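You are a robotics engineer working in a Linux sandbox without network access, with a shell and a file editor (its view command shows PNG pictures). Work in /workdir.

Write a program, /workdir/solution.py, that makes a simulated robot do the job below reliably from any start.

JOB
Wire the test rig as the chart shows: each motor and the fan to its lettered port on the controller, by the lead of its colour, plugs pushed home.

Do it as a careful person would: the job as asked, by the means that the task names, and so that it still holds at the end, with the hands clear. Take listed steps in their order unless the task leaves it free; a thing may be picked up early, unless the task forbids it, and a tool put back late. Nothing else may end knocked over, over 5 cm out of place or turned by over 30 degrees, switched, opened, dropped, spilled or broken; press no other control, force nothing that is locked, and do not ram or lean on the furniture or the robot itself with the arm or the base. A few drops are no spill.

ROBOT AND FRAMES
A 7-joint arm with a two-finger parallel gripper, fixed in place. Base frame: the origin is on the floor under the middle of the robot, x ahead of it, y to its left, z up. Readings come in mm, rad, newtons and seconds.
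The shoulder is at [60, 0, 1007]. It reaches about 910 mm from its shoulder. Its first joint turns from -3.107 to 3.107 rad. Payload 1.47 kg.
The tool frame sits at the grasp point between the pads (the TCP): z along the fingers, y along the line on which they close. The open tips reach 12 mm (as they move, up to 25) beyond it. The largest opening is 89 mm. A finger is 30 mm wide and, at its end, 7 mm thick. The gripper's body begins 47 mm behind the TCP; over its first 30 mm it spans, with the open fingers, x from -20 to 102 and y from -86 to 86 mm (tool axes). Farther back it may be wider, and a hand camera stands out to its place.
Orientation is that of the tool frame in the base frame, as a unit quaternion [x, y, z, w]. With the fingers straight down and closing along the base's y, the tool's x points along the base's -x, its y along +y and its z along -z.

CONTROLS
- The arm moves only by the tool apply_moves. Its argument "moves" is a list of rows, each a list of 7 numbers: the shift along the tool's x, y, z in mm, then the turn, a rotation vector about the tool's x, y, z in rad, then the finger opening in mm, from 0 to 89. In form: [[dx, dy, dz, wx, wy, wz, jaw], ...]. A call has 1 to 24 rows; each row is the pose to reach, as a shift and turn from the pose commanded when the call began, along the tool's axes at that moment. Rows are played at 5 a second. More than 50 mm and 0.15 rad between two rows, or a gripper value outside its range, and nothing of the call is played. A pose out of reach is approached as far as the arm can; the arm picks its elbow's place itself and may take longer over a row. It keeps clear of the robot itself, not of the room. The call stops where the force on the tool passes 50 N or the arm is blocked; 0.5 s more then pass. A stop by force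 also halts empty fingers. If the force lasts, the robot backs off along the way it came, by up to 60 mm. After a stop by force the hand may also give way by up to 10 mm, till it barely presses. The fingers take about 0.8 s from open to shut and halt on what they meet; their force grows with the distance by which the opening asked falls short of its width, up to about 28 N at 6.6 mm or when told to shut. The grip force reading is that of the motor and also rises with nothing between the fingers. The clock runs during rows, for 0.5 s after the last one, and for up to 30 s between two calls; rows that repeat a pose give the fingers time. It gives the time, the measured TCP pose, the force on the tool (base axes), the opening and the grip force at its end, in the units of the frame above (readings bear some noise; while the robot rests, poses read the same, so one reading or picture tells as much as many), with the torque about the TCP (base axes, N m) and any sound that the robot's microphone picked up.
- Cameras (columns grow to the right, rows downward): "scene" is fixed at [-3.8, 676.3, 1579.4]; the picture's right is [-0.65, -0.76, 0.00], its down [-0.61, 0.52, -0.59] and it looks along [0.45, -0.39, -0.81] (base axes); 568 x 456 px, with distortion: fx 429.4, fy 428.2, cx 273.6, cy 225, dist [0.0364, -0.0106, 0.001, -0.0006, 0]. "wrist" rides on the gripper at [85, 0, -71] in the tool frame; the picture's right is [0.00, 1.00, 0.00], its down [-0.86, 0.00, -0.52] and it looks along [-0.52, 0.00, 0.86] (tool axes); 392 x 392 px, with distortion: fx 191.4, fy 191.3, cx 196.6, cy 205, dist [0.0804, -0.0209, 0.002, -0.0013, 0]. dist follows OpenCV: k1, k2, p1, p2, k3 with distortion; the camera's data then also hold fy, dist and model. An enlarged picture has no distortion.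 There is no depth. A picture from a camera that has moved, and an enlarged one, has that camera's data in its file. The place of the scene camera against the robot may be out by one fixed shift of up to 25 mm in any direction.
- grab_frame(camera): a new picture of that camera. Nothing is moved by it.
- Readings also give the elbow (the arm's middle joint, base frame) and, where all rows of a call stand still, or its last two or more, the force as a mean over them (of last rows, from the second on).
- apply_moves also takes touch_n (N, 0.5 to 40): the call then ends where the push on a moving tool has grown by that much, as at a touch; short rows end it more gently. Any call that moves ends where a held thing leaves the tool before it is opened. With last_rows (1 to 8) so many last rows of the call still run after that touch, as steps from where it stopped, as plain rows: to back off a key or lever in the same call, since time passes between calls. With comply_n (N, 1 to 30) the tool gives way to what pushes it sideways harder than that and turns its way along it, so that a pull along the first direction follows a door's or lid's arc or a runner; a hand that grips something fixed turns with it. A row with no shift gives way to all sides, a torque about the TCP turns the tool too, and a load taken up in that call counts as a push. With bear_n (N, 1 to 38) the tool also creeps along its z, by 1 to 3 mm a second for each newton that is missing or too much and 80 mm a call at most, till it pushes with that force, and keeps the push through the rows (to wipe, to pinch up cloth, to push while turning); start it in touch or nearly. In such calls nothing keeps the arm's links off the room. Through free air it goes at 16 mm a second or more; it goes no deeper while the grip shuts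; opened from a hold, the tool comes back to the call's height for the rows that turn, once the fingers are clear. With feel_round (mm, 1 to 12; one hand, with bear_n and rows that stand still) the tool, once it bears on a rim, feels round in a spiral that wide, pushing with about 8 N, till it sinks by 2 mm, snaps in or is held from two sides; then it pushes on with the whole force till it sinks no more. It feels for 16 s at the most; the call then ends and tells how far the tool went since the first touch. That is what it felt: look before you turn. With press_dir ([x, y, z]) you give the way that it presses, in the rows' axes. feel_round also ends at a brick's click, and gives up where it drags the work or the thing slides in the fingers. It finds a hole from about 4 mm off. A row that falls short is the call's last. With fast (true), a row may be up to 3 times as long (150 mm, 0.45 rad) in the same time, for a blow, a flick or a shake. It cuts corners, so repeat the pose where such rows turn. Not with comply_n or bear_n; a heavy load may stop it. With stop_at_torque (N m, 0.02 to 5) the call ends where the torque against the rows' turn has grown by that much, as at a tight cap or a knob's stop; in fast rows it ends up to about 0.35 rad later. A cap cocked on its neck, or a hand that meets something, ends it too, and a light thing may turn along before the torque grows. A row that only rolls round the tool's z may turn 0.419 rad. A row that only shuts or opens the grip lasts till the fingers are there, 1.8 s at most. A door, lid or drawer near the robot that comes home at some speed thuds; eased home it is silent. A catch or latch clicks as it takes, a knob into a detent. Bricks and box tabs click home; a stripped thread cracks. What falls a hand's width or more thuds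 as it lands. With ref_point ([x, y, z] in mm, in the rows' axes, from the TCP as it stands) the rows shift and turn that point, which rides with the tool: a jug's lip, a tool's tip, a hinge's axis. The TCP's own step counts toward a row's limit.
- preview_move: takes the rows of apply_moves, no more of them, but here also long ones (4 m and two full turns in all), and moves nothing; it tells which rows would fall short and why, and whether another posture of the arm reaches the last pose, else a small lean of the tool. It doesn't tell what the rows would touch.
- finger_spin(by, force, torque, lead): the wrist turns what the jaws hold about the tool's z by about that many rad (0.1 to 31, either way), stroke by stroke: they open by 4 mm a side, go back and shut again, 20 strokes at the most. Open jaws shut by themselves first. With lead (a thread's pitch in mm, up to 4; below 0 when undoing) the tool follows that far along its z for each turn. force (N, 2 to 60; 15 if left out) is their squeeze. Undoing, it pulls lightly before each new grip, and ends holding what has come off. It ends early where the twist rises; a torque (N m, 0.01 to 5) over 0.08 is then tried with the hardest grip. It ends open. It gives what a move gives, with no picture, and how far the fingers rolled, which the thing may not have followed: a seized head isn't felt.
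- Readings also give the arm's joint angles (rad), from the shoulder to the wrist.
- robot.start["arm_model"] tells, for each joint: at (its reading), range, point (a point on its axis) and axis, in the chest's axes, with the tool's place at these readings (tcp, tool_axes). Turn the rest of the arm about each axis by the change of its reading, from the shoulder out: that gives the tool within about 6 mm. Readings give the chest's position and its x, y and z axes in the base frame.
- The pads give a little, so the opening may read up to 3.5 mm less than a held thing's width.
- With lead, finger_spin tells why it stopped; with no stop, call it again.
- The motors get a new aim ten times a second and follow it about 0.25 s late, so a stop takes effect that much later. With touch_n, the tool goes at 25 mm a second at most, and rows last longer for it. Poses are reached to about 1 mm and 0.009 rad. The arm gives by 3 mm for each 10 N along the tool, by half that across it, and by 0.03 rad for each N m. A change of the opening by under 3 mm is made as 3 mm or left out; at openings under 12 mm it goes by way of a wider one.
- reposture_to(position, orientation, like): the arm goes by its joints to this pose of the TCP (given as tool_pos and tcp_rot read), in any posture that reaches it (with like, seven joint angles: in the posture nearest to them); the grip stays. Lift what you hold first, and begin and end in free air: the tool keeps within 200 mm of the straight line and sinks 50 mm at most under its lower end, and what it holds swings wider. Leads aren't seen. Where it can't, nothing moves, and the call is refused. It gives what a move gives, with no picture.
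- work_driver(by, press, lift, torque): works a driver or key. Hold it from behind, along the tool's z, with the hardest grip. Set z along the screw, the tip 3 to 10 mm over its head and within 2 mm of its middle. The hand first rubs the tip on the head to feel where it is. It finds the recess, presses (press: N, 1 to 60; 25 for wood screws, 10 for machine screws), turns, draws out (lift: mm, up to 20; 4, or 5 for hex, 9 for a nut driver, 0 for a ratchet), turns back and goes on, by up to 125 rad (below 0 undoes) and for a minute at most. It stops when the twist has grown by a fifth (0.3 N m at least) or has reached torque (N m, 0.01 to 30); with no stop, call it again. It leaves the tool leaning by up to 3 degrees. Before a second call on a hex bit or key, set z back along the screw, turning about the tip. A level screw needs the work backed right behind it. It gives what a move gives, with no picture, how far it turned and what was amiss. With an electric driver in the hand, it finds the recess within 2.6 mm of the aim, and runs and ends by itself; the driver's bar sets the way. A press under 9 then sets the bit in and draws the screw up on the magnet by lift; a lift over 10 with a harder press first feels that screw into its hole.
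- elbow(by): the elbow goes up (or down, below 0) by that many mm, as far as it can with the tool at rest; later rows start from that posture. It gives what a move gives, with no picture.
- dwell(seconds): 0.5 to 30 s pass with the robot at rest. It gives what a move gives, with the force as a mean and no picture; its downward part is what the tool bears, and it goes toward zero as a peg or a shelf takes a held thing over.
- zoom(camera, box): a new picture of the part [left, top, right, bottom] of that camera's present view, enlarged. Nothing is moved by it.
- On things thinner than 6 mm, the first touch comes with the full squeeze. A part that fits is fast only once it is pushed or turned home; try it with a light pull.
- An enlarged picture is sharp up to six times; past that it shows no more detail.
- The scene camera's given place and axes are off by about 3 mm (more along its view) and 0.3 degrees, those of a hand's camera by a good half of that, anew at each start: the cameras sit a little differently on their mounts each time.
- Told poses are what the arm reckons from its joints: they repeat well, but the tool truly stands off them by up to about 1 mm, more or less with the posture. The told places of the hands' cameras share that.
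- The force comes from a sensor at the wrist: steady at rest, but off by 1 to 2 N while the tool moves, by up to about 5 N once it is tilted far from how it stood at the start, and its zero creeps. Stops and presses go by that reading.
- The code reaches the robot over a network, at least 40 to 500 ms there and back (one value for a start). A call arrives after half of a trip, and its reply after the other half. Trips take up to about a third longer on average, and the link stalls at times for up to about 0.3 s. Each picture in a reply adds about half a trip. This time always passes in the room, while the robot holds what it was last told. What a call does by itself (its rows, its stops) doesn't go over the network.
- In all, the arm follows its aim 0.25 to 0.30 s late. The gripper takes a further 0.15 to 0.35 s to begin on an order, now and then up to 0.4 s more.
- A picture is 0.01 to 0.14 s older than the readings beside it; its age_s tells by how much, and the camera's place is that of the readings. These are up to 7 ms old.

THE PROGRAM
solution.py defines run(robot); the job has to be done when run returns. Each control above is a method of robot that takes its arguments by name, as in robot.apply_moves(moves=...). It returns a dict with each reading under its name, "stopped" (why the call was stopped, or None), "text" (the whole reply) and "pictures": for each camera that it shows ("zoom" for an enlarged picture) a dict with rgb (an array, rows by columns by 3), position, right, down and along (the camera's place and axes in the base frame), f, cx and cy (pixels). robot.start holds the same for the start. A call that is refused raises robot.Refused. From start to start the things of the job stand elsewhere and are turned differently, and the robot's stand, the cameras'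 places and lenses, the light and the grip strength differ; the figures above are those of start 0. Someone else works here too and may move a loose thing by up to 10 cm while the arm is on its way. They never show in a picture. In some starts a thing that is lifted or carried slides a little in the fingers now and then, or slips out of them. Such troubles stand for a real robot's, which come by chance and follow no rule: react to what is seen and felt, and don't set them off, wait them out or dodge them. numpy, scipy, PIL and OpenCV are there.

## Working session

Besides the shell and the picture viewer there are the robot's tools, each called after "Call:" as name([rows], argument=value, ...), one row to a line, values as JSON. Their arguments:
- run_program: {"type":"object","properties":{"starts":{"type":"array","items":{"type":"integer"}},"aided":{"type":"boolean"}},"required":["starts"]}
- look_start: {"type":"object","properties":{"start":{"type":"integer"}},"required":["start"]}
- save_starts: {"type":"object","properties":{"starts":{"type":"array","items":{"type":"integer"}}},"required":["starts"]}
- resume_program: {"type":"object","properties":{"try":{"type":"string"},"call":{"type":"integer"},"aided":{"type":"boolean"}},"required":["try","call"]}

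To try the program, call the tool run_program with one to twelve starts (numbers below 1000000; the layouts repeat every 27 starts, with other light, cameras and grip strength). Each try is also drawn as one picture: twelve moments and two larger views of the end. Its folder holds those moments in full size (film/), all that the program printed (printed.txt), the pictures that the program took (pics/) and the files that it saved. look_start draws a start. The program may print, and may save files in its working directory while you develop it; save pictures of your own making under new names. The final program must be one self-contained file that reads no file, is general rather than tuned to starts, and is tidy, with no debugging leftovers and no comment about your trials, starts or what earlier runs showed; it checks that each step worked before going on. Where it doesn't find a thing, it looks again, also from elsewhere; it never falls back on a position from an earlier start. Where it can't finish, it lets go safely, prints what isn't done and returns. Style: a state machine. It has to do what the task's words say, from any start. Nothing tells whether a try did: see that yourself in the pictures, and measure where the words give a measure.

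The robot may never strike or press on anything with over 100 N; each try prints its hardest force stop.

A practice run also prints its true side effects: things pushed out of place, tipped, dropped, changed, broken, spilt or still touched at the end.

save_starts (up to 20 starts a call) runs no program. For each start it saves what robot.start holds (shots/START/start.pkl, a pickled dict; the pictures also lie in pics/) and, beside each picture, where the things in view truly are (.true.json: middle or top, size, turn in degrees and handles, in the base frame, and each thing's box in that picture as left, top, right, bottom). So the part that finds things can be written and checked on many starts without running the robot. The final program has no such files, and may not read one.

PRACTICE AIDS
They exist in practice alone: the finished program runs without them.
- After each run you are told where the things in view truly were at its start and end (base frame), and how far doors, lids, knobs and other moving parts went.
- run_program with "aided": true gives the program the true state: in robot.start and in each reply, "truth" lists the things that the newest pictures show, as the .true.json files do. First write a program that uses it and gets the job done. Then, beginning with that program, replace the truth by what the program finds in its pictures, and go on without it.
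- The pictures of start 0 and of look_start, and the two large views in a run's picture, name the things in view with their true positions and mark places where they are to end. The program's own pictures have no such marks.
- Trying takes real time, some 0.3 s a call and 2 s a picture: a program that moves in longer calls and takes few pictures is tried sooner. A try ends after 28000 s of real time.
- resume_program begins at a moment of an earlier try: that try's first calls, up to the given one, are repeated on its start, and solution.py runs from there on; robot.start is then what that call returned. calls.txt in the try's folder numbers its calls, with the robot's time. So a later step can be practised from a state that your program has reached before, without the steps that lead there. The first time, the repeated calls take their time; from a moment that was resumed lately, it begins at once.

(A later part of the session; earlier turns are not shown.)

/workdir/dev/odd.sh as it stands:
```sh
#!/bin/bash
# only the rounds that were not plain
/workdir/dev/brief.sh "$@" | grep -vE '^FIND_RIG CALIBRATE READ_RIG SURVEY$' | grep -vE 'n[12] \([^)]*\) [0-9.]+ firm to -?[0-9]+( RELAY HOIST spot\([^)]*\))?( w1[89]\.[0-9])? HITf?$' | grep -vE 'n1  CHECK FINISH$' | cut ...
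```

Call:
run_program(starts=[50,77,104,71])

```text
start 50: the program ran to its end; ended at 802 s after 545 calls; force stops 0; side effects: none; picture: runs/031_start50/film.png
truly, at the start (base frame, mm): red lead middle [307.0, 341.0, 743.0]; red plug middle [108.0, 503.0, 746.0], turned 50.0 degrees; red plug middle [508.0, 182.0, 746.0], turned -128.0 degrees; green lead middle [158.0, 459.0, 743.0]; green plug middle [4.0, 550.0, 746.0], turned 59.0 degrees; green plug middle [312.0, 367.0, 746.0], turned -121.0 degrees; blue lead middle [533.0, 109.0, 743.0]; blue plug middle [408.0, 237.0, 746.0], turned 46.0 degrees; blue plug middle [652.0, -25.0, 746.0], turned -141.0 degrees; yellow lead middle [539.0, 398.0, 743.0]; yellow plug middle [346.0, 567.0, 746.0], turned 49.0 degrees; yellow plug middle [732.0, 229.0, 746.0], turned -131.0 degrees; white lead middle [603.0, 407.0, 744.0]; white plug middle [424.0, 623.0, 747.0], turned 47.0 degrees; white plug middle [786.0, 194.0, 746.0], turned -139.0 degrees; folded green t-shirt middle [-13.0, 751.0, 771.0], turned -44.0 degrees
truly, at the end (base frame, mm): red lead middle [325.0, 310.0, 757.0]; red plug middle [225.0, 493.0, 780.0], turned -44.0 degrees; red plug middle [447.0, 271.0, 780.0], turned -45.0 degrees; green lead middle [265.0, 329.0, 759.0]; green plug middle [285.0, 434.0, 780.0], turned -45.0 degrees; green plug middle [363.0, 355.0, 780.0], turned -44.0 degrees; blue lead middle [441.0, 152.0, 757.0]; blue plug middle [475.0, 242.0, 779.0], turned -46.0 degrees; blue plug middle [554.0, 165.0, 780.0], turned -45.0 degrees; yellow lead middle [424.0, 145.0, 754.0]; yellow plug middle [391.0, 327.0, 780.0], turned -44.0 degrees; yellow plug middle [613.0, 105.0, 780.0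], turned -46.0 degrees; white lead middle [500.0, 90.0, 754.0]; white plug middle [678.0, 41.0, 781.0], turned -45.0 degrees; white plug middle [420.0, 299.0, 780.0], turned -45.0 degrees

start 77: the program ran to its end; ended at 1544 s after 880 calls; force stops 0; side effects: none; picture: runs/031_start77/film.png
truly, at the start (base frame, mm): red lead middle [307.0, 341.0, 743.0]; red plug middle [108.0, 503.0, 746.0], turned 50.0 degrees; red plug middle [508.0, 182.0, 746.0], turned -128.0 degrees; green lead middle [158.0, 459.0, 743.0]; green plug middle [4.0, 550.0, 746.0], turned 59.0 degrees; green plug middle [312.0, 367.0, 746.0], turned -121.0 degrees; blue lead middle [533.0, 109.0, 743.0]; blue plug middle [408.0, 237.0, 746.0], turned 46.0 degrees; blue plug middle [652.0, -25.0, 746.0], turned -141.0 degrees; yellow lead middle [539.0, 398.0, 743.0]; yellow plug middle [346.0, 567.0, 746.0], turned 49.0 degrees; yellow plug middle [732.0, 229.0, 746.0], turned -131.0 degrees; white lead middle [603.0, 407.0, 744.0]; white plug middle [424.0, 623.0, 747.0], turned 47.0 degrees; white plug middle [786.0, 194.0, 746.0], turned -139.0 degrees
truly, at the end (base frame, mm): red lead middle [258.0, 311.0, 755.0]; red plug middle [225.0, 493.0, 780.0], turned -45.0 degrees; red plug middle [447.0, 271.0, 780.0], turned -46.0 degrees; green lead middle [261.0, 331.0, 760.0]; green plug middle [285.0, 433.0, 780.0], turned -45.0 degrees; green plug middle [363.0, 356.0, 780.0], turned -45.0 degrees; blue lead middle [453.0, 135.0, 760.0]; blue plug middle [476.0, 242.0, 780.0], turned -45.0 degrees; blue plug middle [554.0, 164.0, 780.0], turned -45.0 degrees; yellow lead middle [424.0, 144.0, 756.0]; yellow plug middle [391.0, 327.0, 780.0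], turned -45.0 degrees; yellow plug middle [614.0, 105.0, 780.0], turned -45.0 degrees; white lead middle [495.0, 89.0, 757.0]; white plug middle [678.0, 41.0, 780.0], turned -45.0 degrees; white plug middle [420.0, 299.0, 780.0], turned -45.0 degrees

start 104: the program ran to its end; ended at 917 s after 617 calls; force stops 0; side effects: none; picture: runs/031_start104/film.png
truly, at the start (base frame, mm): red lead middle [307.0, 341.0, 743.0]; red plug middle [108.0, 503.0, 746.0], turned 50.0 degrees; red plug middle [508.0, 182.0, 746.0], turned -128.0 degrees; green lead middle [158.0, 459.0, 743.0]; green plug middle [4.0, 550.0, 746.0], turned 59.0 degrees; green plug middle [312.0, 367.0, 746.0], turned -121.0 degrees; blue lead middle [533.0, 109.0, 743.0]; blue plug middle [408.0, 237.0, 746.0], turned 46.0 degrees; blue plug middle [652.0, -25.0, 746.0], turned -141.0 degrees; yellow lead middle [539.0, 398.0, 743.0]; yellow plug middle [346.0, 567.0, 746.0], turned 49.0 degrees; yellow plug middle [732.0, 229.0, 746.0], turned -131.0 degrees; white lead middle [603.0, 407.0, 744.0]; white plug middle [424.0, 623.0, 747.0], turned 47.0 degrees; white plug middle [786.0, 194.0, 746.0], turned -139.0 degrees; folded green t-shirt middle [-13.0, 751.0, 771.0], turned -44.0 degrees
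truly, at the end (base frame, mm): red lead middle [296.0, 303.0, 759.0]; red plug middle [225.0, 493.0, 780.0], turned -44.0 degrees; red plug middle [447.0, 271.0, 780.0], turned -46.0 degrees; green lead middle [273.0, 326.0, 760.0]; green plug middle [285.0, 433.0, 780.0], turned -45.0 degrees; green plug middle [363.0, 355.0, 780.0], turned -44.0 degrees; blue lead middle [438.0, 159.0, 759.0]; blue plug middle [475.0, 242.0, 779.0], turned -47.0 degrees; blue plug middle [554.0, 165.0, 780.0], turned -45.0 degrees; yellow lead middle [425.0, 145.0, 754.0]; yellow plug middle [391.0, 327.0, 780.0], turned -45.0 degrees; yellow plug middle [614.0, 105.0, 780.0], turned -45.0 degrees; white lead middle [463.0, 113.0, 759.0]; white plug middle [678.0, 41.0, 780.0], turned 135.0 degrees; white plug middle [420.0, 299.0, 780.0], turned -45.0 degrees

start 71: the program ran to its end; ended at 808 s after 546 calls; force stops 0; side effects: none; picture: runs/031_start71/film.png
truly, at the start (base frame, mm): red lead middle [295.0, -292.0, 743.0]; red plug middle [495.0, -131.0, 746.0], turned -51.0 degrees; red plug middle [94.0, -452.0, 746.0], turned 129.0 degrees; green lead middle [382.0, -104.0, 743.0]; green plug middle [529.0, -2.0, 746.0], turned -55.0 degrees; green plug middle [235.0, -206.0, 746.0], turned 125.0 degrees; blue lead middle [120.0, -466.0, 743.0]; blue plug middle [254.0, -348.0, 746.0], turned -49.0 degrees; blue plug middle [-11.0, -588.0, 746.0], turned 134.0 degrees; yellow lead middle [294.0, -562.0, 743.0]; yellow plug middle [475.0, -380.0, 746.0], turned -44.0 degrees; yellow plug middle [113.0, -743.0, 746.0], turned 135.0 degrees; white lead middle [384.0, -526.0, 742.0]; white plug middle [555.0, -301.0, 746.0], turned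 -36.0 degrees; white plug middle [212.0, -749.0, 746.0], turned 142.0 degrees; folded green t-shirt middle [716.0, 48.0, 771.0], turned -134.0 degrees
truly, at the end (base frame, mm): red lead middle [273.0, -245.0, 755.0]; red plug middle [458.0, -190.0, 781.0], turned -135.0 degrees; green lead middle [294.0, -225.0, 763.0]; green plug middle [398.0, -250.0, 780.0], turned -135.0 degrees; green plug middle [320.0, -328.0, 780.0], turned -135.0 degrees; blue lead middle [123.0, -406.0, 763.0]; blue plug middle [129.0, -518.0, 780.0], turned -135.0 degrees; blue plug middle [207.0, -440.0, 780.0], turned -136.0 degrees; yellow lead middle [103.0, -397.0, 754.0]; yellow plug middle [69.0, -578.0, 780.0], turned -135.0 degrees; yellow plug middle [292.0, -356.0, 781.0], turned -135.0 degrees; white lead middle [69.0, -428.0, 756.0]; white plug middle [264.0, -384.0, 780.0], turned -135.0 degrees; white plug middle [6.0, -642.0, 781.0], turned -135.0 degrees
```

```bash
cd /workdir; ls runs | tail -12; grep -H foot runs/031_*/log.txt | cut -c1-200; dev/odd.sh $(cd runs; ls -d 031_*) | cut -c1-220
```

```text
026_start2
026_start21
026_start5
026_start7
027_start23
028_start77
029_start77
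030_start77
031_start104
031_start50
031_start71
031_start77
runs/031_start104/log.txt:   foot (array([-130.,  202.,   -0.]), 13)
runs/031_start104/log.txt:   foot (array([-167.,  165.,   -0.]), 15)
runs/031_start104/log.txt:   foot (array([-179.,  192.,   -0.]), 11)
runs/031_start104/log.txt:   foot (array([-122.,  205.,   -0.]), 12)
runs/031_start104/log.txt:   foot (array([-108.,   92.,   -0.]), 0)
runs/031_start104/log.txt:   foot (array([-242.,   79.,   -0.]), 6)
runs/031_start104/log.txt:   foot (array([-173.,   74.,   -0.]), 39)
runs/031_start104/log.txt:   foot (array([-275.,  158.,   -0.]), 22)
runs/031_start104/log.txt:   foot (array([-129.,   98.,   -0.]), 29)
runs/031_start104/log.txt:   foot (array([-192.,  185.,   -0.]), 17)
runs/031_start104/log.txt:   foot (array([-122.,  201.,   -0.]), 18)
runs/031_start50/log.txt:   foot (array([-130.,  202.,   -0.]), 13)
runs/031_start50/log.txt:   foot (array([-166.,  157.,   -0.]), 17)
runs/031_start50/log.txt:   foot (array([-181.,  191.,   -0.]), 12)
runs/031_start50/log.txt:   foot (array([-126.,  204.,   -0.]), 13)
runs/031_start50/log.txt:   foot (array([-130.,   93.,   -0.]), 23)
runs/031_start50/log.txt:   foot (array([-188.,  193.,   -0.]), 9)
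runs/031_start50/log.txt:   foot (array([-125.,  205.,   -0.]), 10)
runs/031_start71/log.txt:   foot (array([191., 199.,   0.]), 173)
runs/031_start71/log.txt:   foot (array([189., 202.,   0.]), 173)
runs/031_start77/log.txt:   foot (array([-128.,  202.,   -0.]), 13)
runs/031_start77/log.txt:   foot (array([-165.,  164.,   -0.]), 16)
runs/031_start77/log.txt:   foot (array([-178.,  193.,   -0.]), 12)
runs/031_start77/log.txt:   foot (array([-121.,  205.,   -0.]), 12)
runs/031_start77/log.txt:   foot None
== 031_start104
170 03 blue n2 (34 -64 h-174) 3.2 firm to 80 w18.7 MISSf aim 0.5 felt err [  0.9 -15.    3.7] F [ 0.  0. -1.] [(7, 7.0), (12, 6.6), (0, 2.4), (7, 2.3), (11, 2.1), (13, 1.9), (18, 1.7), (23, 1.4), (0, 15.0), 't23'] HIT
310 06 red n1 (130 -36 h24) 6.4 weak to 40 UNHOOK PUT_DOWN
505 10 white n2 (-224 222 h180) 0.8 firm to 0 SNAG DRAW_CLEAR
547 11 white n3  PUSH_BACK
575 13 white n2 (-222 214 h174) 0.0 firm to 0 TUG TUG PUT_DOWN
629 14 white n3  PUSH_BACK
675 16 white n2 (-192 124 h-174) 0.0 firm to 0 TUG TUG PUT_DOWN
732 17 white n3  PUSH_BACK
898 21 white n1  CHECK [fit083 seat 0.79] FINISH
== 031_start50
136 02 green n1 (76 -140 h12) 0.0 firm to -80 HIT [fit011 seat 0.74]
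292 06 red n1 (134 -34 h12) 6.4 weak to 39 UNHOOK PUT_DOWN
492 10 white n2 (-224 224 h180) 0.8 firm to 0 SNAG w18.8 [fit055 held 0.79] DRAW_CLEAR
533 11 white n3  PUSH_BACK
562 13 white n2 (-218 228 h168) 0.4 firm to 0 TUG TUG <605.0 [11.5 8.1 -3.8]> PUT_DOWN
613 14 white n3  PUSH_BACK
782 18 white n1  CHECK [fit074 seat 0.73] [fit078 seat 0.74] FINISH
== 031_start71
134 03 blue n2 (338 -62 h0) 0.9 firm to 189 RELAY HOIST spot(300 -100) PUT_DOWN
345 07 red n1 (-300 -42 h168) 1.5 firm to -274 w11.9 [fit037 held 0.77] PUT_DOWN
382 08 red n1 (-318 -84 h-156) 2.0 firm to -274 w11.9 PUT_DOWN
451 10 yellow n2 (360 136 h0) 0.8 firm to 274 RELAY HOIST spot(360 -100) MISSf aim 0.5 felt err [  0.2 -14.7   4.5] F [ 0.  0. -0.] [(6, 7.7), (1, 2.0), (7, 1.9), (12, 1.8), (14, 1.7), (19, 1.4), (24, 1.2), (0, 14.7), 't
573 11 yellow n1 (382 -94 h0) 0.1 firm to 274 [fit058 held 0.78] HIT
613 12 white n2 (292 212 h12) 2.3 firm to 0 SNAG DRAW_CLEAR
656 13 white n3  PUSH_BACK
== 031_start77
133 02 green n1 (-370 -112 h-174) 4.1 firm to -189 w0.0 <'the fingers did not close on the plug alone')> RECOVER LET_GO
160 03 green n1 (-372 -104 h180) 12.7 firm to -189 w0.0 <'the fingers did not close on the plug alone')> RECOVER LET_GO
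186 04 green n1 (-372 -102 h180) 16.5 firm to -189 w0.0 <'the fingers did not close on the plug alone')> RECOVER LET_GO
214 05 green n1 (-372 -96 h174) 14.3 firm to -189 w0.0 <'the fingers did not close on the plug alone')> RECOVER LET_GO
243 06 green n1 (-370 -88 h174) 8.9 firm to -189 w0.0 <'the fingers did not close on the plug alone')> RECOVER LET_GO
271 07 green n1 (-368 -80 h168) 8.1 firm to -189 w0.0 <'the fingers did not close on the plug alone')> RECOVER LET_GO
296 08 green n1 (-368 -76 h162) 7.3 firm to -189 w0.0 <'the fingers did not close on the plug alone')> RECOVER LET_GO
322 09 blue n2 (36 -62 h180) 3.0 firm to 80 w18.7 MISS aim 0.5  err [  0.1 -14.    0.7] F [ 0. -1.  0.] [(5, 6.2), (8, 4.5), (11, 3.6), (14, 3.1), (18, 2.4), (21, 2.1), (23, 0.7), (1, 14.0), 't13'] MISSf aim 2.5 felt err
409 10 blue n2 (88 -98 h156) 0.9 firm to 80 <443.0 stopped in row 5: the held thing left the tool; the commanded pose is now > <'stopped in row 5: the held thing left the tool; the commanded pose is now the m> RECOVER LE
446 11 red n2 (148 -30 h6) 4.1 firm to 39 w18.7 MISS aim 0.5  err [  0.2 -14.3   1.1] F [-0.  0.  0.] [(7, 6.7), (12, 6.4), (17, 5.8), (19, 5.7), (24, 5.4), (0, 14.3), 't10'] MISSf aim 2.5 felt err [-0.7 -9.5 10. ] F [-0
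591 13 red n1 (-354 -52 h138) 3.0 firm to -274 w0.0 <'the fingers did not close on the plug alone')> RECOVER LET_GO
621 14 red n1 (-356 -56 h144) 7.0 firm to -274 w0.0 <'the fingers did not close on the plug alone')> RECOVER LET_GO
647 15 red n1 (-360 -58 h144) 11.0 firm to -274 w0.0 <'the fingers did not close on the plug alone')> RECOVER LET_GO
676 16 red n1 (-362 -62 h150) 11.0 firm to -274 w0.0 <'the fingers did not close on the plug alone')> RECOVER LET_GO
700 17 red n1 (-368 -70 h162) 7.0 firm to -274 <723.7 stopped in row 1: the held thing left the tool; the commanded pose is now > w0.0 <'stopped in row 1: the held thing left the tool; the commanded pose is now the m> RE
728 18 red n1 (-370 -32 h144) 0.0 firm to -274 UNHOOK HIT
976 22 yellow n1 (374 -118 h12) 0.0 firm to 275 w12.0 PUT_DOWN
1060 24 white n2 (-224 222 h-174) 1.5 firm to 0 SNAG DRAW_CLEAR
1115 25 white n3  PUSH_BACK
1147 27 white n2 (-216 218 h174) 0.0 firm to 0 TUG TUG PUT_DOWN
1210 28 white n3  PUSH_BACK
1381 32 green n1  UNPLUG <1402.6 ['heard: pop']> HOIST spot(-320 -100) HIT
```

```bash
cd /workdir; wc -l src/*.py; cat src/60_job.py
```

```text
  207 src/10_core.py
  150 src/20_rig.py
  156 src/30_plug.py
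  135 src/35_map.py
  216 src/40_arm.py
  112 src/50_grasp.py
  689 src/60_job.py
 1665 total


# ---------------------------------------------------------------- the job

TILES = [(x - 190, x + 190, y - 135, y + 135)
         for x, y in ((380, -90), (20, -90), (-340, -90), (-340, 180), (20, 180), (380, 180))]
FACES = ((-315, -150), (-110, 110), (150, 400))
MAX_ROUNDS, MAX_DRAGS, MAX_SETBACKS = 20, 3, 60


@dataclass
class Lead:
    """A lead: its sockets from left to right, its loose plugs as last seen, and where picks and landings were tried."""
    colour: str
    sockets: list
    lean: int = 4
    plugs: list = field(default_factory=list)
    misses: list = field(default_factory=list)
    landings: list = field(default_factory=list)
    rounds: int = 0
    rolls: int = 0
    drags: int = 0
    caught: bool = False

    @property
    def empty(self):
        return [socket for socket in self.sockets if not socket.filled]

    @property
    def length(self):
        return LEAD_LENGTH[self.colour]

    @property
    def parts(self):
        return plug_parts(self.colour, self.sockets[0].square)


class Job:
    """The state machine. Each state is a method that returns the next state."""

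    def __init__(self, robot):
        self.robot, self.arm = robot, Arm(robot)
        self.rig = self.plan = None
        self.leads = []
        self.searches = self.setbacks = 0
        self.lead = None        # the lead in work
        self.plug = None        # pose of the plug to pick
        self.held = None        # pose of the plug in the fingers, in tool axes
        self.socket = None      # where that plug is to go
        self.anchor = None      # where the lead's other end is, if that is known
        self.errand = None      # the state that follows the pick
        self.chart = None       # the chart's foot as it stood, if a lead runs up to it
        self.astray = False     # whether the chart may have been dragged from there

    @property
    def waiting(self):
        return [lead for lead in self.leads if lead.empty and lead.rounds < MAX_ROUNDS]

    def local(self, point):
        return apply(inverse(self.rig), point)

    def heading(self, angle):
        return bearing(self.rig[:3, 0]) + angle

    # ------------------------------------------------------------ states: getting to know the bench

    def find_rig(self):
        """Find the rig in the scene picture, or by looking round, and confirm it from above."""
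        arm = self.arm
        self.searches += 1
        if self.searches > 8:
            return self.finish
        if self.searches == 1:
            view = View(self.robot.grab_frame(camera="scene")["pictures"]["scene"])
        else:
            azimuth = (0, 0.8, -0.8, 0.4, -0.4, 1.3, -1.3)[self.searches - 2]
            arm.swing(make_pose(tool_rotation(azimuth, 0.5), arm.shoulder + 400 * level(azimuth) + 200 * UP))
            view = arm.glance()
        rough, _ = find_rig(view)
        arm.swing(arm.viewpoint(apply(rough, corners((-320, 400, -10, 80, 0, 0))), apply(rough, [40, 20, 500])))
        self.rig, score = find_rig(arm.glance())
        return self.calibrate if score > 0.75 else self.find_rig

    def calibrate(self):
        """Find where the wrist camera truly sits, from the fingers as seen against the bench."""
        arm = self.arm
        for x in (100, 200, 0):
            arm.travel(arm.stance(apply(self.rig, [x, FRONT_LANE, 150]), self.heading(0)), jaw=30.0)
            view = arm.look(apply(arm.pose, corners((0, 16, -27, 27, 5, 30))))
            outline = Outline(view, finger_parts(arm.width))
            fingers, match = outline.refine(outline.search(arm.pose, 5, [np.zeros(3)]), (3, 3, 3, 1e-4, 1e-4, 1e-4))
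            if match > 0.45:
                arm.lens_error += apply(inverse(arm.pose), fingers[:3, 3])
                break
        return self.read_rig

    def read_rig(self):
        """Find the sockets, pair them by their letters, and fix the place of each from close by."""
        arm, views = self.arm, []
        for left, right in FACES:
            points = apply(self.rig, corners((left, right, 0, 0, -5, 80)))
            arm.travel(arm.viewpoint(points, apply(self.rig, [(left + right) / 2, -130, 230 + 10 * self.searches])))
            views.append(arm.look(points))
        self.rig, sockets = read_rig(self.rig, views)
        sockets.sort(key=lambda socket: self.local(socket.place)[0])
        self.go_home()
        for socket in sockets:
            self.sight_socket(socket)
        self.rig = aligned(self.rig, sockets)
        self.leads = [Lead(colour, [socket for socket in sockets if socket.colour == colour]) for colour in CHROMA]
        for lead in self.leads:
            lead.lean = max(map(self.least_lean, lead.sockets))
        self.plan = Plan(self.rig, sockets)
        return self.survey

    def survey(self):
        for tile in TILES:
            self.refresh(tile)
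        for lead in self.leads:
            lead.plugs = self.plan.plugs(lead.colour)[:len(lead.empty)]
        return self.choose

    # ------------------------------------------------------------ states: wiring

    def choose(self):
        """Settle which plug is next, where it goes, and whether its lead has to be freed or laid out anew."""
        if self.astray:
            return self.push_back
        if self.arm.popped or not self.waiting:
            return self.check
        lead = self.lead = min(self.waiting, key=self.rank)
        lead.rounds += 1
        self.locate()
        grasps = [self.grasp_on(plug) for plug in lead.plugs]
        snags = self.plan.snags(lead.colour)
        if len(snags) and lead.caught and lead.drags >= MAX_DRAGS:
            lead.rounds = MAX_ROUNDS
            return self.choose
        if len(snags) and not lead.drags:
            self.chart = self.plan.chart_foot(snags.mean(0))
        options = []
        for index, (plug, grasp) in enumerate(zip(lead.plugs, grasps)):
            if grasp is None:
                continue
            near = self.local(plug[:3, 3])
            if len(lead.empty) == 1:
                seated = next(socket for socket in lead.sockets if socket.filled)
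                errand = self.unhook if near[1] > -40 else self.insert
                options.append((grasp.cost, plug, lead.empty[0], seated.place, errand))
            elif len(snags) and lead.drags < MAX_DRAGS:
                way = np.linalg.norm(snags - near, axis=1).min()
                errand = self.tug if lead.caught else self.draw_clear
                options.append((grasp.cost + way / 15, plug, lead.sockets[0], None, errand))
            elif len(lead.plugs) == 1:
                options.append((grasp.cost, plug, lead.sockets[0], None, self.hoist))
            else:
                anchor, other = lead.plugs[1 - index][:3, 3], grasps[1 - index]
                far = self.local(anchor)
                socket = lead.sockets[int(near[0] > far[0])]
                slack = lead.length - np.sign(near[0] - far[0]) * (self.local(socket.place)[0] - far[0])
                awkward = slack > 0 and (other is None or other.cost > 6)
                if awkward or max(near[1], far[1]) > 0 or slack > 220 or lead.rolls > 1:
                    options.append((grasp.cost + 6, plug, socket, anchor, self.hoist))
                else:
                    options.append((grasp.cost + max(slack - 100, 0) / 30, plug, socket, anchor, self.insert))
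        if not options:
            return self.unplug if len(lead.empty) == 1 else self.rake
        _, self.plug, self.socket, self.anchor, self.errand = min(options, key=lambda option: option[0])
        return self.pick

    def pick(self):
        """Come down on the plug, looking again on the way, and take it."""
        arm, plug = self.arm, self.plug
        grasp = self.grasp_on(plug)
        self.lead.misses.append(plug[:3, 3])
        self.go_home()
        arm.travel(grasp.above(90), jaw=grasp.opening)
        self.plan.fresh[:] = False
        for doubt, height in ((8, 35), (3, 17)):
            plug = self.sight_plug(plug, doubt)
            grasp = plug_grasp(arm, self.plan, plug, self.plan.clutter(self.lead.colour), self.lead.lean)
            if grasp is None:
                raise Setback("there is no room for the fingers")
            rolled = abs(plug[2, 1]) > 0.5
            if rolled and self.lead.rolls > 1 and len(self.lead.empty) == 1:
                return self.unplug
            arm.move(grasp.above(max(height, 30)), grasp.above(height), jaw=grasp.opening)
        depth = 4 if grasp.firm and plug[2, 3] < BENCH_Z + 8 else 1.5
        if arm.move(grasp.above(3), touch=5) or arm.move(shifted(grasp.pose, -depth * UP), step=1, touch=4):
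            if arm.pose[2, 3] > grasp.pose[2, 3] + 6:
                raise Setback("the fingers met something")
            arm.shift(0.6 * UP)
        self.close_on(self.sight_plug(plug, 3))
        arm.move(grasp.above(20), grasp.above(60))
        self.sight_held()
        self.lead.misses.pop()
        self.lead.rolls += rolled
        return self.errand

    def draw_clear(self):
        """Draw the lead out from under the edge of a large thing: keep the plug low and set it down in the open."""
        arm, plug = self.arm, self.arm.pose @ self.held
        _, depth, height = self.local(plug[:3, 3])
        self.lead.drags += 1
        for lane, run in itertools.product((105, 120, 135, 150) if depth > 35 else (FRONT_LANE,), (60, 20, -20)):
            shift = run * level(bearing(plug[:3, 0])) + (lane - depth) * self.rig[:3, 1] + (6 - height) * UP
            pose = shifted(arm.pose, shift)
            if arm.reaches(pose, 10) and clearance(self.plan, pose, hand_points(28.0)) > 8:
                arm.move(shifted(pose, 18 * UP), step=15)
                self.set_down(pose)
                self.astray = self.chart is not None
                return self.choose
        return self.hoist

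    def tug(self):
        """Free a lead that is caught in the chart's corner: draw it through the gap beside the controller,
        where the rig holds the chart back."""
        arm, corner = self.arm, self.chart[0]
        side, heading = np.sign(corner[0]), heading_and_lean(arm.pose[:3, :3])[0]
        free = np.linalg.norm(self.local(arm.pose[:3, 3]) - corner)
        way = [(GAP_X, 100, 108), (GAP_X, -45, 108), (GAP_X + 25, -90, 88), (GAP_X + 40 + free, -130, 88)]
        poses = [arm.stance(apply(self.rig, (side * x, y, z)), heading) for x, y, z in way]
        self.lead.drags += 1
        self.astray = True
        if arm.move(arm.raised(arm.pose, 108), *poses, touch=35):
            arm.shift(30 * unit(poses[0][:3, 3] - arm.pose[:3, 3]))
        return self.put_down

    def push_back(self):
        """Return the chart to its place if a lead has dragged it along: push on its face, then on its side."""
        arm, (home, line) = self.arm, self.chart
        self.astray = False
        tile = (home[0] - 210, home[0] + 210, 10, 315)
        points = apply(self.rig, corners((*tile, 0, 0)))
        for _ in range(4):
            arm.travel(arm.viewpoint(points, apply(self.rig, [home[0], -30, 450])), jaw=0.0)
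            self.plan.fresh[:] = False
            self.plan.paint(arm.look(points), tile)
            corner, along = self.plan.chart_foot(home) or self.chart
            back, behind = (np.cross(UP, way) * np.sign(way[0]) for way in (along, line))
            short = (home - corner - 45 * along) @ behind
            if short > 20:
                start, stroke = corner + 45 * along + 25 * back, back * (32 + short / (back @ behind))
            elif (home - corner) @ line > 25:
                start, stroke = corner - 35 * along + 82 * back, line * (28 + (home - corner) @ line)
            else:
                break
            self.lead.caught = True
            stroke = self.rig[:3, :3] @ stroke
            pose = pinch_pose(apply(self.rig, start), self.heading(bearing(back)), 0.55, 0, 0, 0, BENCH_Z + 90)
            arm.travel(shifted(pose, -50 * pose[:3, 2]))
            if not arm.move(pose, touch=4):
                arm.shift(stroke, touch=12)
            arm.shift(-15 * unit(stroke) - 80 * pose[:3, 2])
        self.plan.fresh[:] = False
        return self.choose

    def unhook(self):
        """Carry the plug high and to the front, in case its lead lies over a device."""
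        arm = self.arm
        place = apply(self.rig, [self.local(self.socket.place)[0], FRONT_LANE - 20, 220])
        arm.travel(arm.stance(place, heading_and_lean(arm.pose[:3, :3])[0]))
        return self.insert

    def hoist(self):
        """Lift the whole lead clear of the bench and the rig by the held plug."""
        arm = self.arm
        heading = heading_and_lean(arm.pose[:3, :3])[0]
        far = self.local(arm.pose[:3, 3] if self.anchor is None else self.anchor)
        behind = self.anchor is None or max(far[1], self.local(arm.pose[:3, 3])[1]) > -15
        height = self.lead.length + (110 if behind else 60)
        near = np.array([self.local(arm.shoulder)[0], BACK_LANE if far[1] > 35 else FRONT_LANE, height])
        aims = np.linspace([far[0], near[1], height], near, 12)
        top = min((arm.stance(apply(self.rig, aim), heading) for aim in aims[1:]), key=lambda pose: arm.excess(pose, 15))
        start = arm.raised(arm.pose, SAFE_HEIGHT)
        stages = [arm.stance(point, heading) for point in np.linspace(start[:3, 3], top[:3, 3], 6)[1:]]
        arm.move(start, *stages[:3], step=35)
        arm.glide(*stages[3:])
        return self.lay

    def lay(self):
        """Land the hanging plug on a clear spot, flat and with the lead untwisted.

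        It comes down so slowly that the bench stops its swing at the lowest point."""
        arm, lead = self.arm, self.lead
        spots = [(cost + 2 * sum(np.linalg.norm(spot[:3, 3] - old) < 60 for old in lead.landings), spot, socket, side)
                 for socket, side in zip(lead.sockets, (1, -1)) for cost, spot in self.spots(socket.place, side, 55)]
        _, spot, self.socket, side = min(spots, key=lambda option: option[0])
        lead.landings.append(spot[:3, 3])
        self.anchor = spot[:3, 3]
        landings = []
        for heading in np.radians(np.arange(0, 360, 10)):
            pose = arm.pose
            for _ in range(3):
                reach, facing = hanging(pose[:3, :3] @ self.held[:3, :3], lead.length)
                pose = arm.stance(apply(spot, [14, 0, 18]) - reach - pose[:3, :3] @ self.held[:3, 3], heading)
            flat = facing @ spot[:3, 0]
            flat = abs(flat) if on_side(self.held) else -flat * np.sign(self.held[2, 2])
            landings.append((arm.excess(pose, 10) - flat, pose))
        landing = min(landings, key=lambda option: option[0])[1]
        arm.glide(arm.raised(landing, arm.pose[2, 3] - BENCH_Z), landing)
        arm.shift(-26 * UP, step=0.3)
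        arm.shift(-70 * (spot[:3, 0] + UP), step=10)
        lead.plugs, lead.rolls = [spot], 0
< truncated lines 313-416 >
...unds < MAX_ROUNDS and self.confirm(socket) == self.unplug:
                return self.unplug
        self.arm.popped = False
        return self.choose if self.waiting else self.finish

    def recover(self):
        """Bring the hand to safety after a setback; a plug that is still held is put down."""
        arm = self.arm
        if self.held is not None and arm.width > 8:
            if abs(self.local(arm.pose[:3, 3])[1] + 25) < 25 and 45 < arm.pose[2, 3] - BENCH_Z < 80:
                arm.shift(-25 * self.rig[:3, 1], step=4)
            return self.put_down
        return self.let_go

    def let_go(self):
        """Lower what the fingers may still hold, open them, and go up."""
        arm = self.arm
        with contextlib.suppress(Setback):
            if self.held is not None and arm.width > 8:
                arm.shift(UP * (BENCH_Z + 28 - arm.pose[2, 3]), touch=4)
        self.held = None
        with contextlib.suppress(Setback):
            arm.move(jaw=max(26.0, arm.jaw))
            arm.shift(-15 * arm.pose[:3, 2])
        arm.rise(SAFE_HEIGHT)
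        if self.setbacks > MAX_SETBACKS:
            return self.finish
        if self.plan is None:
            return self.find_rig
        self.plan.fresh[:] = False
        return self.choose

    def finish(self):
        """Take the hand away and tell what is not done."""
        self.arm.rise(SWING_HEIGHT)
        undone = [f"the {lead.colour} lead" for lead in self.leads if not all(socket.home for socket in lead.sockets)]
        if undone or not self.leads:
            print("Not done:", ", ".join(undone) or "the rig was not found")

    # ------------------------------------------------------------ planning

    def rank(self, lead):
        """Stubborn leads last, a begun one first, then those in front, then those whose loop covers least."""
        left, right = (self.local(socket.place)[0] for socket in lead.sockets)
        others = [self.local(plug[:3, 3]) for other in self.leads if other is not lead and other.empty
                  for plug in other.plugs]
        covered = sum(left - 35 < x < right + 35 and y < 0 for x, y, _ in others)
        depth = max((self.local(plug[:3, 3])[1] for plug in lead.plugs), default=0)
        return lead.rounds // 8, len(lead.empty), depth > 0, covered * (depth <= 0), lead.length

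    def least_lean(self, socket):
        """The least pitch of the fingers, in degrees, at which the arm reaches a plug in the socket."""
        centre = socket.place - 12 * self.rig[:3, 1]
        for lean in (4, 8, 12):
            pose = pinch_pose(centre, self.heading(np.pi / 2), np.radians(lean), 0, 26, 7.5, centre[2] - 6)
            if self.arm.reaches(pose, 20):
                return lean
        return 16

    def grasp_on(self, plug):
        """The best grasp on a plug of the lead in work; it counts as worse for each miss there."""
        grasp = plug_grasp(self.arm, self.plan, plug, self.plan.clutter(self.lead.colour), self.lead.lean)
        misses = sum(np.linalg.norm(miss - plug[:3, 3]) < 12 for miss in self.lead.misses)
        if grasp is None or misses > 2:
            return None
        grasp.cost += 4 * misses
        return grasp

    def spots(self, anchor, side, space, near=None):
        """Places in front of the rig for a plug whose lead comes from the anchor, as (cost, pose), the best first.

        They have this much space round them, and lie near the given point or leave the lead a little slack."""
        places = np.array(list(itertools.product(range(-440, 431, 10), range(-130, -69, 10), [6])))
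        slack = self.lead.length - side * (places[:, 0] - self.local(anchor)[0])
        if near is None:
            costs = np.maximum((slack - 110) / 60, (110 - slack) / 8)
        else:
            costs = abs(places[:, 0] - self.local(near)[0]) / 60 + np.maximum(50 - slack, 0) / 8
            costs[abs(places[:, 0] - self.local(anchor)[0]) > self.lead.length - 25] = np.inf
        room = self.plan.sample(self.plan.room(self.lead.colour), places)
        costs += abs(places[:, 1] - FRONT_LANE) / 20 + np.maximum(space - room, 0) * 9 / space
        heading = self.heading(0 if side > 0 else np.pi)
        spots = [(costs[index], make_pose(turn(UP * heading), apply(self.rig, places[index])))
                 for index in np.argsort(costs) if costs[index] < np.inf]
        return [(cost, spot) for cost, spot in spots
                if self.arm.reaches(make_pose(tool_rotation(heading, 0.12), spot[:3, 3] + 22 * UP), 15)]

    def resting_place(self):
        """Tool pose that sets the held plug on the bench.

        A plug that is held by its faces is tipped over, each time the other way."""
        arm, lead, hand = self.arm, self.lead, hand_points(28.0)
        side, here = -1 if self.socket is lead.sockets[0] else 1, arm.pose[:3, 3]
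        spots = self.spots(here if self.anchor is None else self.anchor, side, 30, here + 40 * side * self.rig[:3, 0])
        tip = -0.82 * side * (-1) ** lead.rolls
        for roll, (_, spot) in itertools.product((tip, -tip, 0) if on_side(self.held) else (0,), spots):
            poses = (spot @ make_pose(turn([angle, 0, 0])) @ inverse(self.held) for angle in np.arange(4) * np.pi / 2)
            upright = inverse(spot) @ min(poses, key=lambda candidate: candidate[2, 2])
            pose = spot @ make_pose(turn([roll, 0, 0]), 3 * on_side(self.held) * UP) @ upright
            pose = shifted(pose, UP * max(0, BENCH_Z + 1 - apply(pose, hand)[:, 2].min()))
            if arm.reaches(pose, 10) and clearance(self.plan, pose, hand) > 8:
                return pose
        raise Setback("there is no place to put the plug")

    def entry(self, gap):
        """Tool pose that holds the plug in line with its socket, gap mm short of home."""
        plug = make_pose(turn(UP * self.heading(np.pi / 2)), self.socket.place - (12 + gap) * self.rig[:3, 1])
        poses = [plug @ make_pose(turn([angle, 0, 0])) @ inverse(self.held) for angle in (0, np.pi)]
        return min(poses, key=lambda pose: pose[2, 2])

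    def insertable(self):
        """Whether the plug sits well enough in the fingers, and the hand has room to push it home."""
        pose = self.entry(0)
        hand = self.local(apply(pose, hand_points(26.0))) - self.local(self.socket.place) * (0, 1, 0)
        return (self.held[2, 3] < 27 and abs(self.held[2, 1]) < 0.22 and pose[2, 2] < -0.9 and self.arm.reaches(pose, 8)
                and box_distance(hand, self.plan.fixtures()).min() > 1)

    # ------------------------------------------------------------ looking

    def go_home(self):
        """Bring the empty hand over the front of the bench, with the elbow up."""
        place = apply(self.rig, [self.local(self.arm.shoulder)[0], FRONT_LANE + 30, SWING_HEIGHT])
        self.arm.swing(self.arm.stance(place, self.heading(np.pi / 2)))

    def refresh(self, tile):
        """Paint a tile of the plan anew, unless nothing was touched since it was last seen."""
        if self.plan.fresh[self.plan.cells(tile)].mean() < 0.9:
            points = apply(self.rig, corners((*tile, 0, 0)))
            self.arm.swing(self.arm.viewpoint(points, apply(self.rig, [np.mean(tile[:2]), 0.6 * np.mean(tile[2:]), 400])))
            self.plan.paint(self.arm.look(points), tile)

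    def locate(self):
        """Find the loose plugs of the lead in work, looking first where they were last."""
        lead = self.lead
        places = np.array([self.local(plug[:3, 3]) for plug in lead.plugs] or [np.zeros(3)])
        if len(lead.empty) == 2:
            for tile in TILES if places[:, 1].max() > 35 else TILES[:3]:
                self.refresh(tile)
        for tile in sorted(TILES, key=lambda tile: box_distance(places, [(*tile, -999, 999)]).min()):
            if len(self.plan.plugs(lead.colour)) < len(lead.empty):
                self.refresh(tile)
        lead.plugs = self.plan.plugs(lead.colour)[:len(lead.empty)]

    def sight_plug(self, plug, doubt):
        """Look closely at a loose plug within doubt mm of this pose; it may lie on its side or on other leads."""
        lifts = (0, 8, 18) if doubt > 5 else (0,)
        extent = apply(plug, corners((-18 - doubt, 22 + doubt, -9 - doubt, 9 + doubt, 0, 0)))
        view = self.arm.look(np.vstack([extent, extent + lifts[-1] * UP]))
        mask = view.outline_boxes(self.rig, np.add(self.plan.fixtures(), (-1, 1, -1, 1, 0, 1)))
        body = view.outline(apply(plug, self.lead.parts[0].vertices))
        if np.sum(body & mask) > 0.5 * np.sum(body):
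            return plug
        guesses = []
        for rolls, handicap in (((0, 90), 0), ((30, -30, 60, -60), 0.1)):
            for lift, roll in itertools.product(lifts[:2 if handicap else 3], np.radians(rolls)):
                guess = plug @ make_pose(turn([roll, 0, 0]))
                guesses.append((shifted(guess, UP * (lift + half_height(guess) - half_height(plug))), handicap + lift / 200))
        pose = Outline(view, self.lead.parts, mask=mask).find_plug(
            guesses, doubt, ((2, 15), (1, 21), (0, 12)), (2, 2, 2, 0.1, 0.1, 0.1))
        if pose is None:
            raise Setback("the plug is not where it was")
        return pose

    def sight_held(self):
        """Look at the plug between the fingers and note how it sits there; it may have slid or pivoted."""
        arm = self.arm
        view = arm.look(apply(arm.pose @ self.held, corners((-17, 24, -10, 10, 0, 0))))
        across = 2 if on_side(self.held) else 1
        front, flank = apply(inverse(self.held), [16, 0, TIP])[0] + 1, (4.5 if across == 2 else 7.5)
        pads = [np.r_[-40, front, np.roll([*span, -20, 20], 2 * across - 2)] for span in ((-20, -flank), (flank, 20))]
        pivots = np.radians((0, -12, 12, -24, 24, -38, 38, -52, 52) if self.held[0, 0] > 0 else (0,))
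        guesses = [(arm.pose @ self.held @ make_pose(turn(pivot * np.eye(3)[across])), 0.05 * bool(pivot) + abs(pivot) / 12)
                   for pivot in pivots]
        pose = Outline(view, self.lead.parts, pads).find_plug(
            guesses, 8, ((across, 6), (0, 12), (3 - across, 3)), (1, 1, 1, 0.1, 0.1, 0.05))
        if pose is None:
            raise Setback("the plug does not show between the fingers")
        self.held = inverse(arm.pose) @ pose

    def face(self, socket, side):
        """Look down at a socket from the front, side mm to its right; more steeply if it is near the robot."""
        arm = self.arm
        for pitch, back, height in ((22, 80, 150), (17, 70, 160), (14, 70, 180), (12, 70, 210)):
            rotation = tool_rotation(self.heading(np.pi / 2), np.radians(pitch))
            eye = socket.place + self.rig[:3, :3] @ [side, -back, height]
            pose = make_pose(rotation, eye - rotation @ arm.mount[:3, 3])
            if arm.reaches(pose, 20):
                break
        near = abs(self.local(arm.pose[:3, 3]) - self.local(pose[:3, 3]))[1:].max() < 15
        (arm.move if near else arm.travel)(pose)
        return arm.look(socket.place + corners((-20, 20, -34, 12, 0, 0)) @ self.rig[:3, :3].T)

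    def sight_socket(self, socket):
        """Fix the socket's place by two looks."""
        lines = [(UP[None] / 0.6, [(BENCH_Z + SOCKET_HEIGHT) / 0.6])]
        for side in (-30, 30):
            view = self.face(socket, side)
            spot, score = match_socket(view, self.rig, socket, (6, 9))
            if score < 0.55:
                raise Setback("the socket does not show")
            across = linalg.null_space(unit(spot - view.origin)[None]).T / 0.2
            lines.append((across, across @ spot))
        socket.place = np.linalg.lstsq(*map(np.concatenate, zip(*lines)), rcond=None)[0]

    def sight_seated(self, socket):
        """Pose of the plug in a socket, or None."""
        guess = make_pose(turn(UP * self.heading(np.pi / 2)), socket.place - 14.5 * self.rig[:3, 1])
        for side in (0, 30, -30):
            outline = Outline(self.face(socket, side), self.lead.parts[:1], [(-22, -12, -4, 4, -4, 4)])
            pose = outline.find_plug([(guess, 0)], 4, ((2, 6),), (1, 0.7, 0.7, 0.02, 0.02, 0.03))
            if pose is not None:
                return pose
        return None

    def confirm(self, socket):
        """Note whether the socket holds its plug and whether that is home; gives the state that follows."""
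        socket.filled = True
        plug = self.sight_seated(socket)
        socket.filled = plug is not None
        socket.home = socket.filled and (socket.place - plug[:3, 3]) @ self.rig[:3, 1] < 14.2
        if socket.filled and not socket.home:
            self.lead.rounds += 1
            return self.unplug
        return self.choose

    # ------------------------------------------------------------ feeling

    def close_on(self, plug):
        """Shut the fingers on the plug, and on nothing else."""
        arm = self.arm
        arm.move(jaw=0.0)
        held = inverse(arm.pose) @ plug
        if not (8 if on_side(held) else 14) < arm.width < abs(held[1, 1:3]) @ (18, 12) + 2.5:
            raise Setback("the fingers did not close on the plug alone")
        held[1, 3] = 0
        self.held = held

    def set_down(self, pose):
        """Lower the held plug to the bench at this tool pose, let go of it, and go up."""
        arm = self.arm
        if arm.move(pose, touch=4):
            arm.shift(1.5 * UP)
        arm.move(jaw=28.0)
        self.lead.plugs.append(pose @ self.held)
        self.held = None
        arm.shift(-30 * pose[:3, 2], step=15)
        arm.move(arm.stance(arm.raised(arm.pose, SAFE_HEIGHT)[:3, 3], heading_and_lean(pose[:3, :3])[0]))

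    def push(self, aim):
        """Push the plug in until it snaps, giving way sideways and feeling round once if it meets the rim.

        Backs off and tells so if it does not go in."""
        arm, axes, into = self.arm, self.rig[:3, :3], self.rig[:3, 1]
        arm.move(shifted(self.entry(13), aim * UP), step=15)
        idle, felt = arm.force, False
        arm.shift(9 * into, step=3)
        for steps_left in reversed(range(16)):
            if "snap" in arm.reply["text"]:
                return True
            short = (self.entry(0) - arm.measured)[:3, 3] @ into
            load = (arm.force - idle) @ axes
            blocked = short > 7.6 or (short > 5.8 and load[1] < -12)
            if (blocked and felt) or load[1] < -21 or short < -3 or not steps_left:
                break
            if blocked:
                arm.feel_in(into)
                felt = True
            else:
                arm.shift(2.5 * into + axes @ np.clip(load * (0.2, 0, 0.2), -1, 1))
        arm.move(shifted(arm.measured, (short - 15) * into), step=4)
        return False


def run(robot):
    job = Job(robot)
    state = job.find_rig
    while state:
        try:
            state = state()
        except (Setback, robot.Refused, *MISFITS):
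            job.setbacks += 1
            state = job.let_go if state in (job.recover, job.put_down) else job.recover
```

```bash
cd /workdir; sed -n 305,420p src/60_job.py
```

```text
        return self.pay_out

    def pay_out(self):
        """Lay the lead along the front of the rig, its tail turned so that the slack falls away from the devices."""
        arm, side = self.arm, 1 if self.socket is self.lead.sockets[0] else -1
        end = apply(self.rig, [self.local(self.socket.place)[0] - 20 * side, FRONT_LANE - 20, SAFE_HEIGHT])
        heading = heading_and_lean(arm.pose[:3, :3])[0]
        turned = wrap(self.heading(np.pi / 2 + 0.6 * side) - bearing(tool_rotation(heading) @ self.held[:3, 0]))
        points = np.linspace(arm.pose[:3, 3], end, 5)[1:] + np.outer((20, 30, 20, 0), UP)
        arm.move(*map(arm.stance, points, heading + turned * np.array([0.3, 0.6, 1, 1])), step=25)
        return self.insert

    def insert(self):
        """Line the plug up with its socket and push it home, aiming a little higher or lower after a miss."""
        go = self.arm.travel
        for aim in (0.5, 2.5, -1.5):
            if not self.insertable():
                break
            go(shifted(self.entry(40), 30 * UP))
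            go = self.arm.move
            self.sight_held()
            if self.insertable() and self.push(aim):
                return self.release
        return self.put_down

    def release(self):
        """Let go of the plug in its socket, and see that it is home."""
        arm = self.arm
        arm.move(arm.measured)
        arm.move(jaw=26.0)
        self.held = None
        arm.shift(70 * UP)
        return self.confirm(self.socket)

    def put_down(self):
        """Set the held plug on a clear spot close by, to take it again in a better grip."""
        pose = self.resting_place()
        self.arm.travel(shifted(pose, 18 * UP))
        self.set_down(pose)
        return self.choose

    def unplug(self):
        """Draw a plug out again, to seat it anew or to fetch a far end that cannot be gripped."""
        arm, lead = self.arm, self.lead
        socket = self.socket = min((socket for socket in lead.sockets if socket.filled), key=lambda socket: socket.home)
        self.go_home()
        plug = self.sight_seated(socket)
        if plug is None:
            socket.filled = socket.home = False
            return self.choose
        grasp = Grasp(pinch_pose(plug[:3, 3], self.heading(np.pi / 2), 0.1, 0, 26, 7.5, plug[2, 3] - 7), 26.0, True, 0)
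        arm.move(grasp.above(70), grasp.above(17), jaw=grasp.opening)
        if arm.move(grasp.pose, touch=5):
            raise Setback("the fingers met something")
        self.plan.fresh[:] = False
        self.close_on(plug)
        errand = self.hoist if socket.home else self.insert
        socket.filled = socket.home = False
        ends = [other.place for other in lead.sockets if other.filled] + [other[:3, 3] for other in lead.plugs]
        self.anchor = ends[0] if ends else None
        popped = arm.popped
        arm.shift(-18 * self.rig[:3, 1], step=3)
        arm.popped = popped
        arm.shift(30 * UP - 22 * self.rig[:3, 1])
        self.sight_held()
        return errand

    def rake(self):
        """Draw the cable toward the open bench with shut fingers, until a plug can be gripped."""
        arm, plan = self.arm, self.plan
        rows, columns = np.nonzero(ndimage.binary_erosion(plan.cable(self.lead.colour))[::3, ::3])
        points = np.column_stack([plan.xs[3 * columns], plan.ys[3 * rows], np.zeros(len(rows))])
        ends = np.array([self.local(plug[:3, 3]) for plug in self.lead.plugs] or [(0, 0, 0)])
        behind = np.linalg.norm(points[:, None] - ends, axis=-1).min(1)
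        plan.fresh[:] = False
        for point in points[np.argsort(abs(behind - 55) + 1000 * (behind < 40))][:150]:
            stroke = np.clip((BACK_LANE - 15 if point[1] > 35 else FRONT_LANE) - point[1], -110, 110)
            way = self.rig[:3, 1] * np.sign(stroke)
            for pitch, turned in itertools.product(np.radians((0, 10, 20, 30, 40)), (0, np.pi / 2, -np.pi / 2)):
                pose = pinch_pose(apply(self.rig, point), self.heading(np.pi / 2 + turned), pitch, 0, 0, 0, BENCH_Z)
                tips = apply(pose, corners((-16, 16, -7, 7, TIP, TIP)))
                offset = apply(self.rig, point) - tips.mean(0)
                pose = shifted(pose, offset * (1, 1, 0) - way * (8 + np.ptp(tips @ way) / 2))
                stages = [shifted(pose, 60 * UP), pose, shifted(pose, way * (abs(stroke) + 8))]
                if abs(stroke) > 25 and all(arm.reaches(stage) and clearance(plan, stage, hand_points(0.0)) > 3
                                            for stage in stages):
                    self.go_home()
                    arm.travel(stages[0], jaw=0.0)
                    arm.move(shifted(pose, 15 * UP))
                    arm.move(shifted(pose, -3 * UP), touch=4)
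                    arm.shift(2 * UP)
                    arm.shift(stages[2][:3, 3] - pose[:3, 3], touch=12)
                    arm.shift(30 * UP - 5 * way)
                    self.lead.misses.clear()
                    return self.choose
        self.lead.misses.clear()
        raise Setback("the lead cannot be reached")

    def check(self):
        """Look at every seated plug once more: at the end, and when one was heard to come out."""
        self.go_home()
        for socket in self.plan.sockets:
            self.lead = next(lead for lead in self.leads if lead.colour == socket.colour)
            if socket.filled and self.lead.rounds < MAX_ROUNDS and self.confirm(socket) == self.unplug:
                return self.unplug
        self.arm.popped = False
        return self.choose if self.waiting else self.finish

    def recover(self):
        """Bring the hand to safety after a setback; a plug that is still held is put down."""
        arm = self.arm
        if self.held is not None and arm.width > 8:
            if abs(self.local(arm.pose[:3, 3])[1] + 25) < 25 and 45 < arm.pose[2, 3] - BENCH_Z < 80:
                arm.shift(-25 * self.rig[:3, 1], step=4)
            return self.put_down
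        return self.let_go
```

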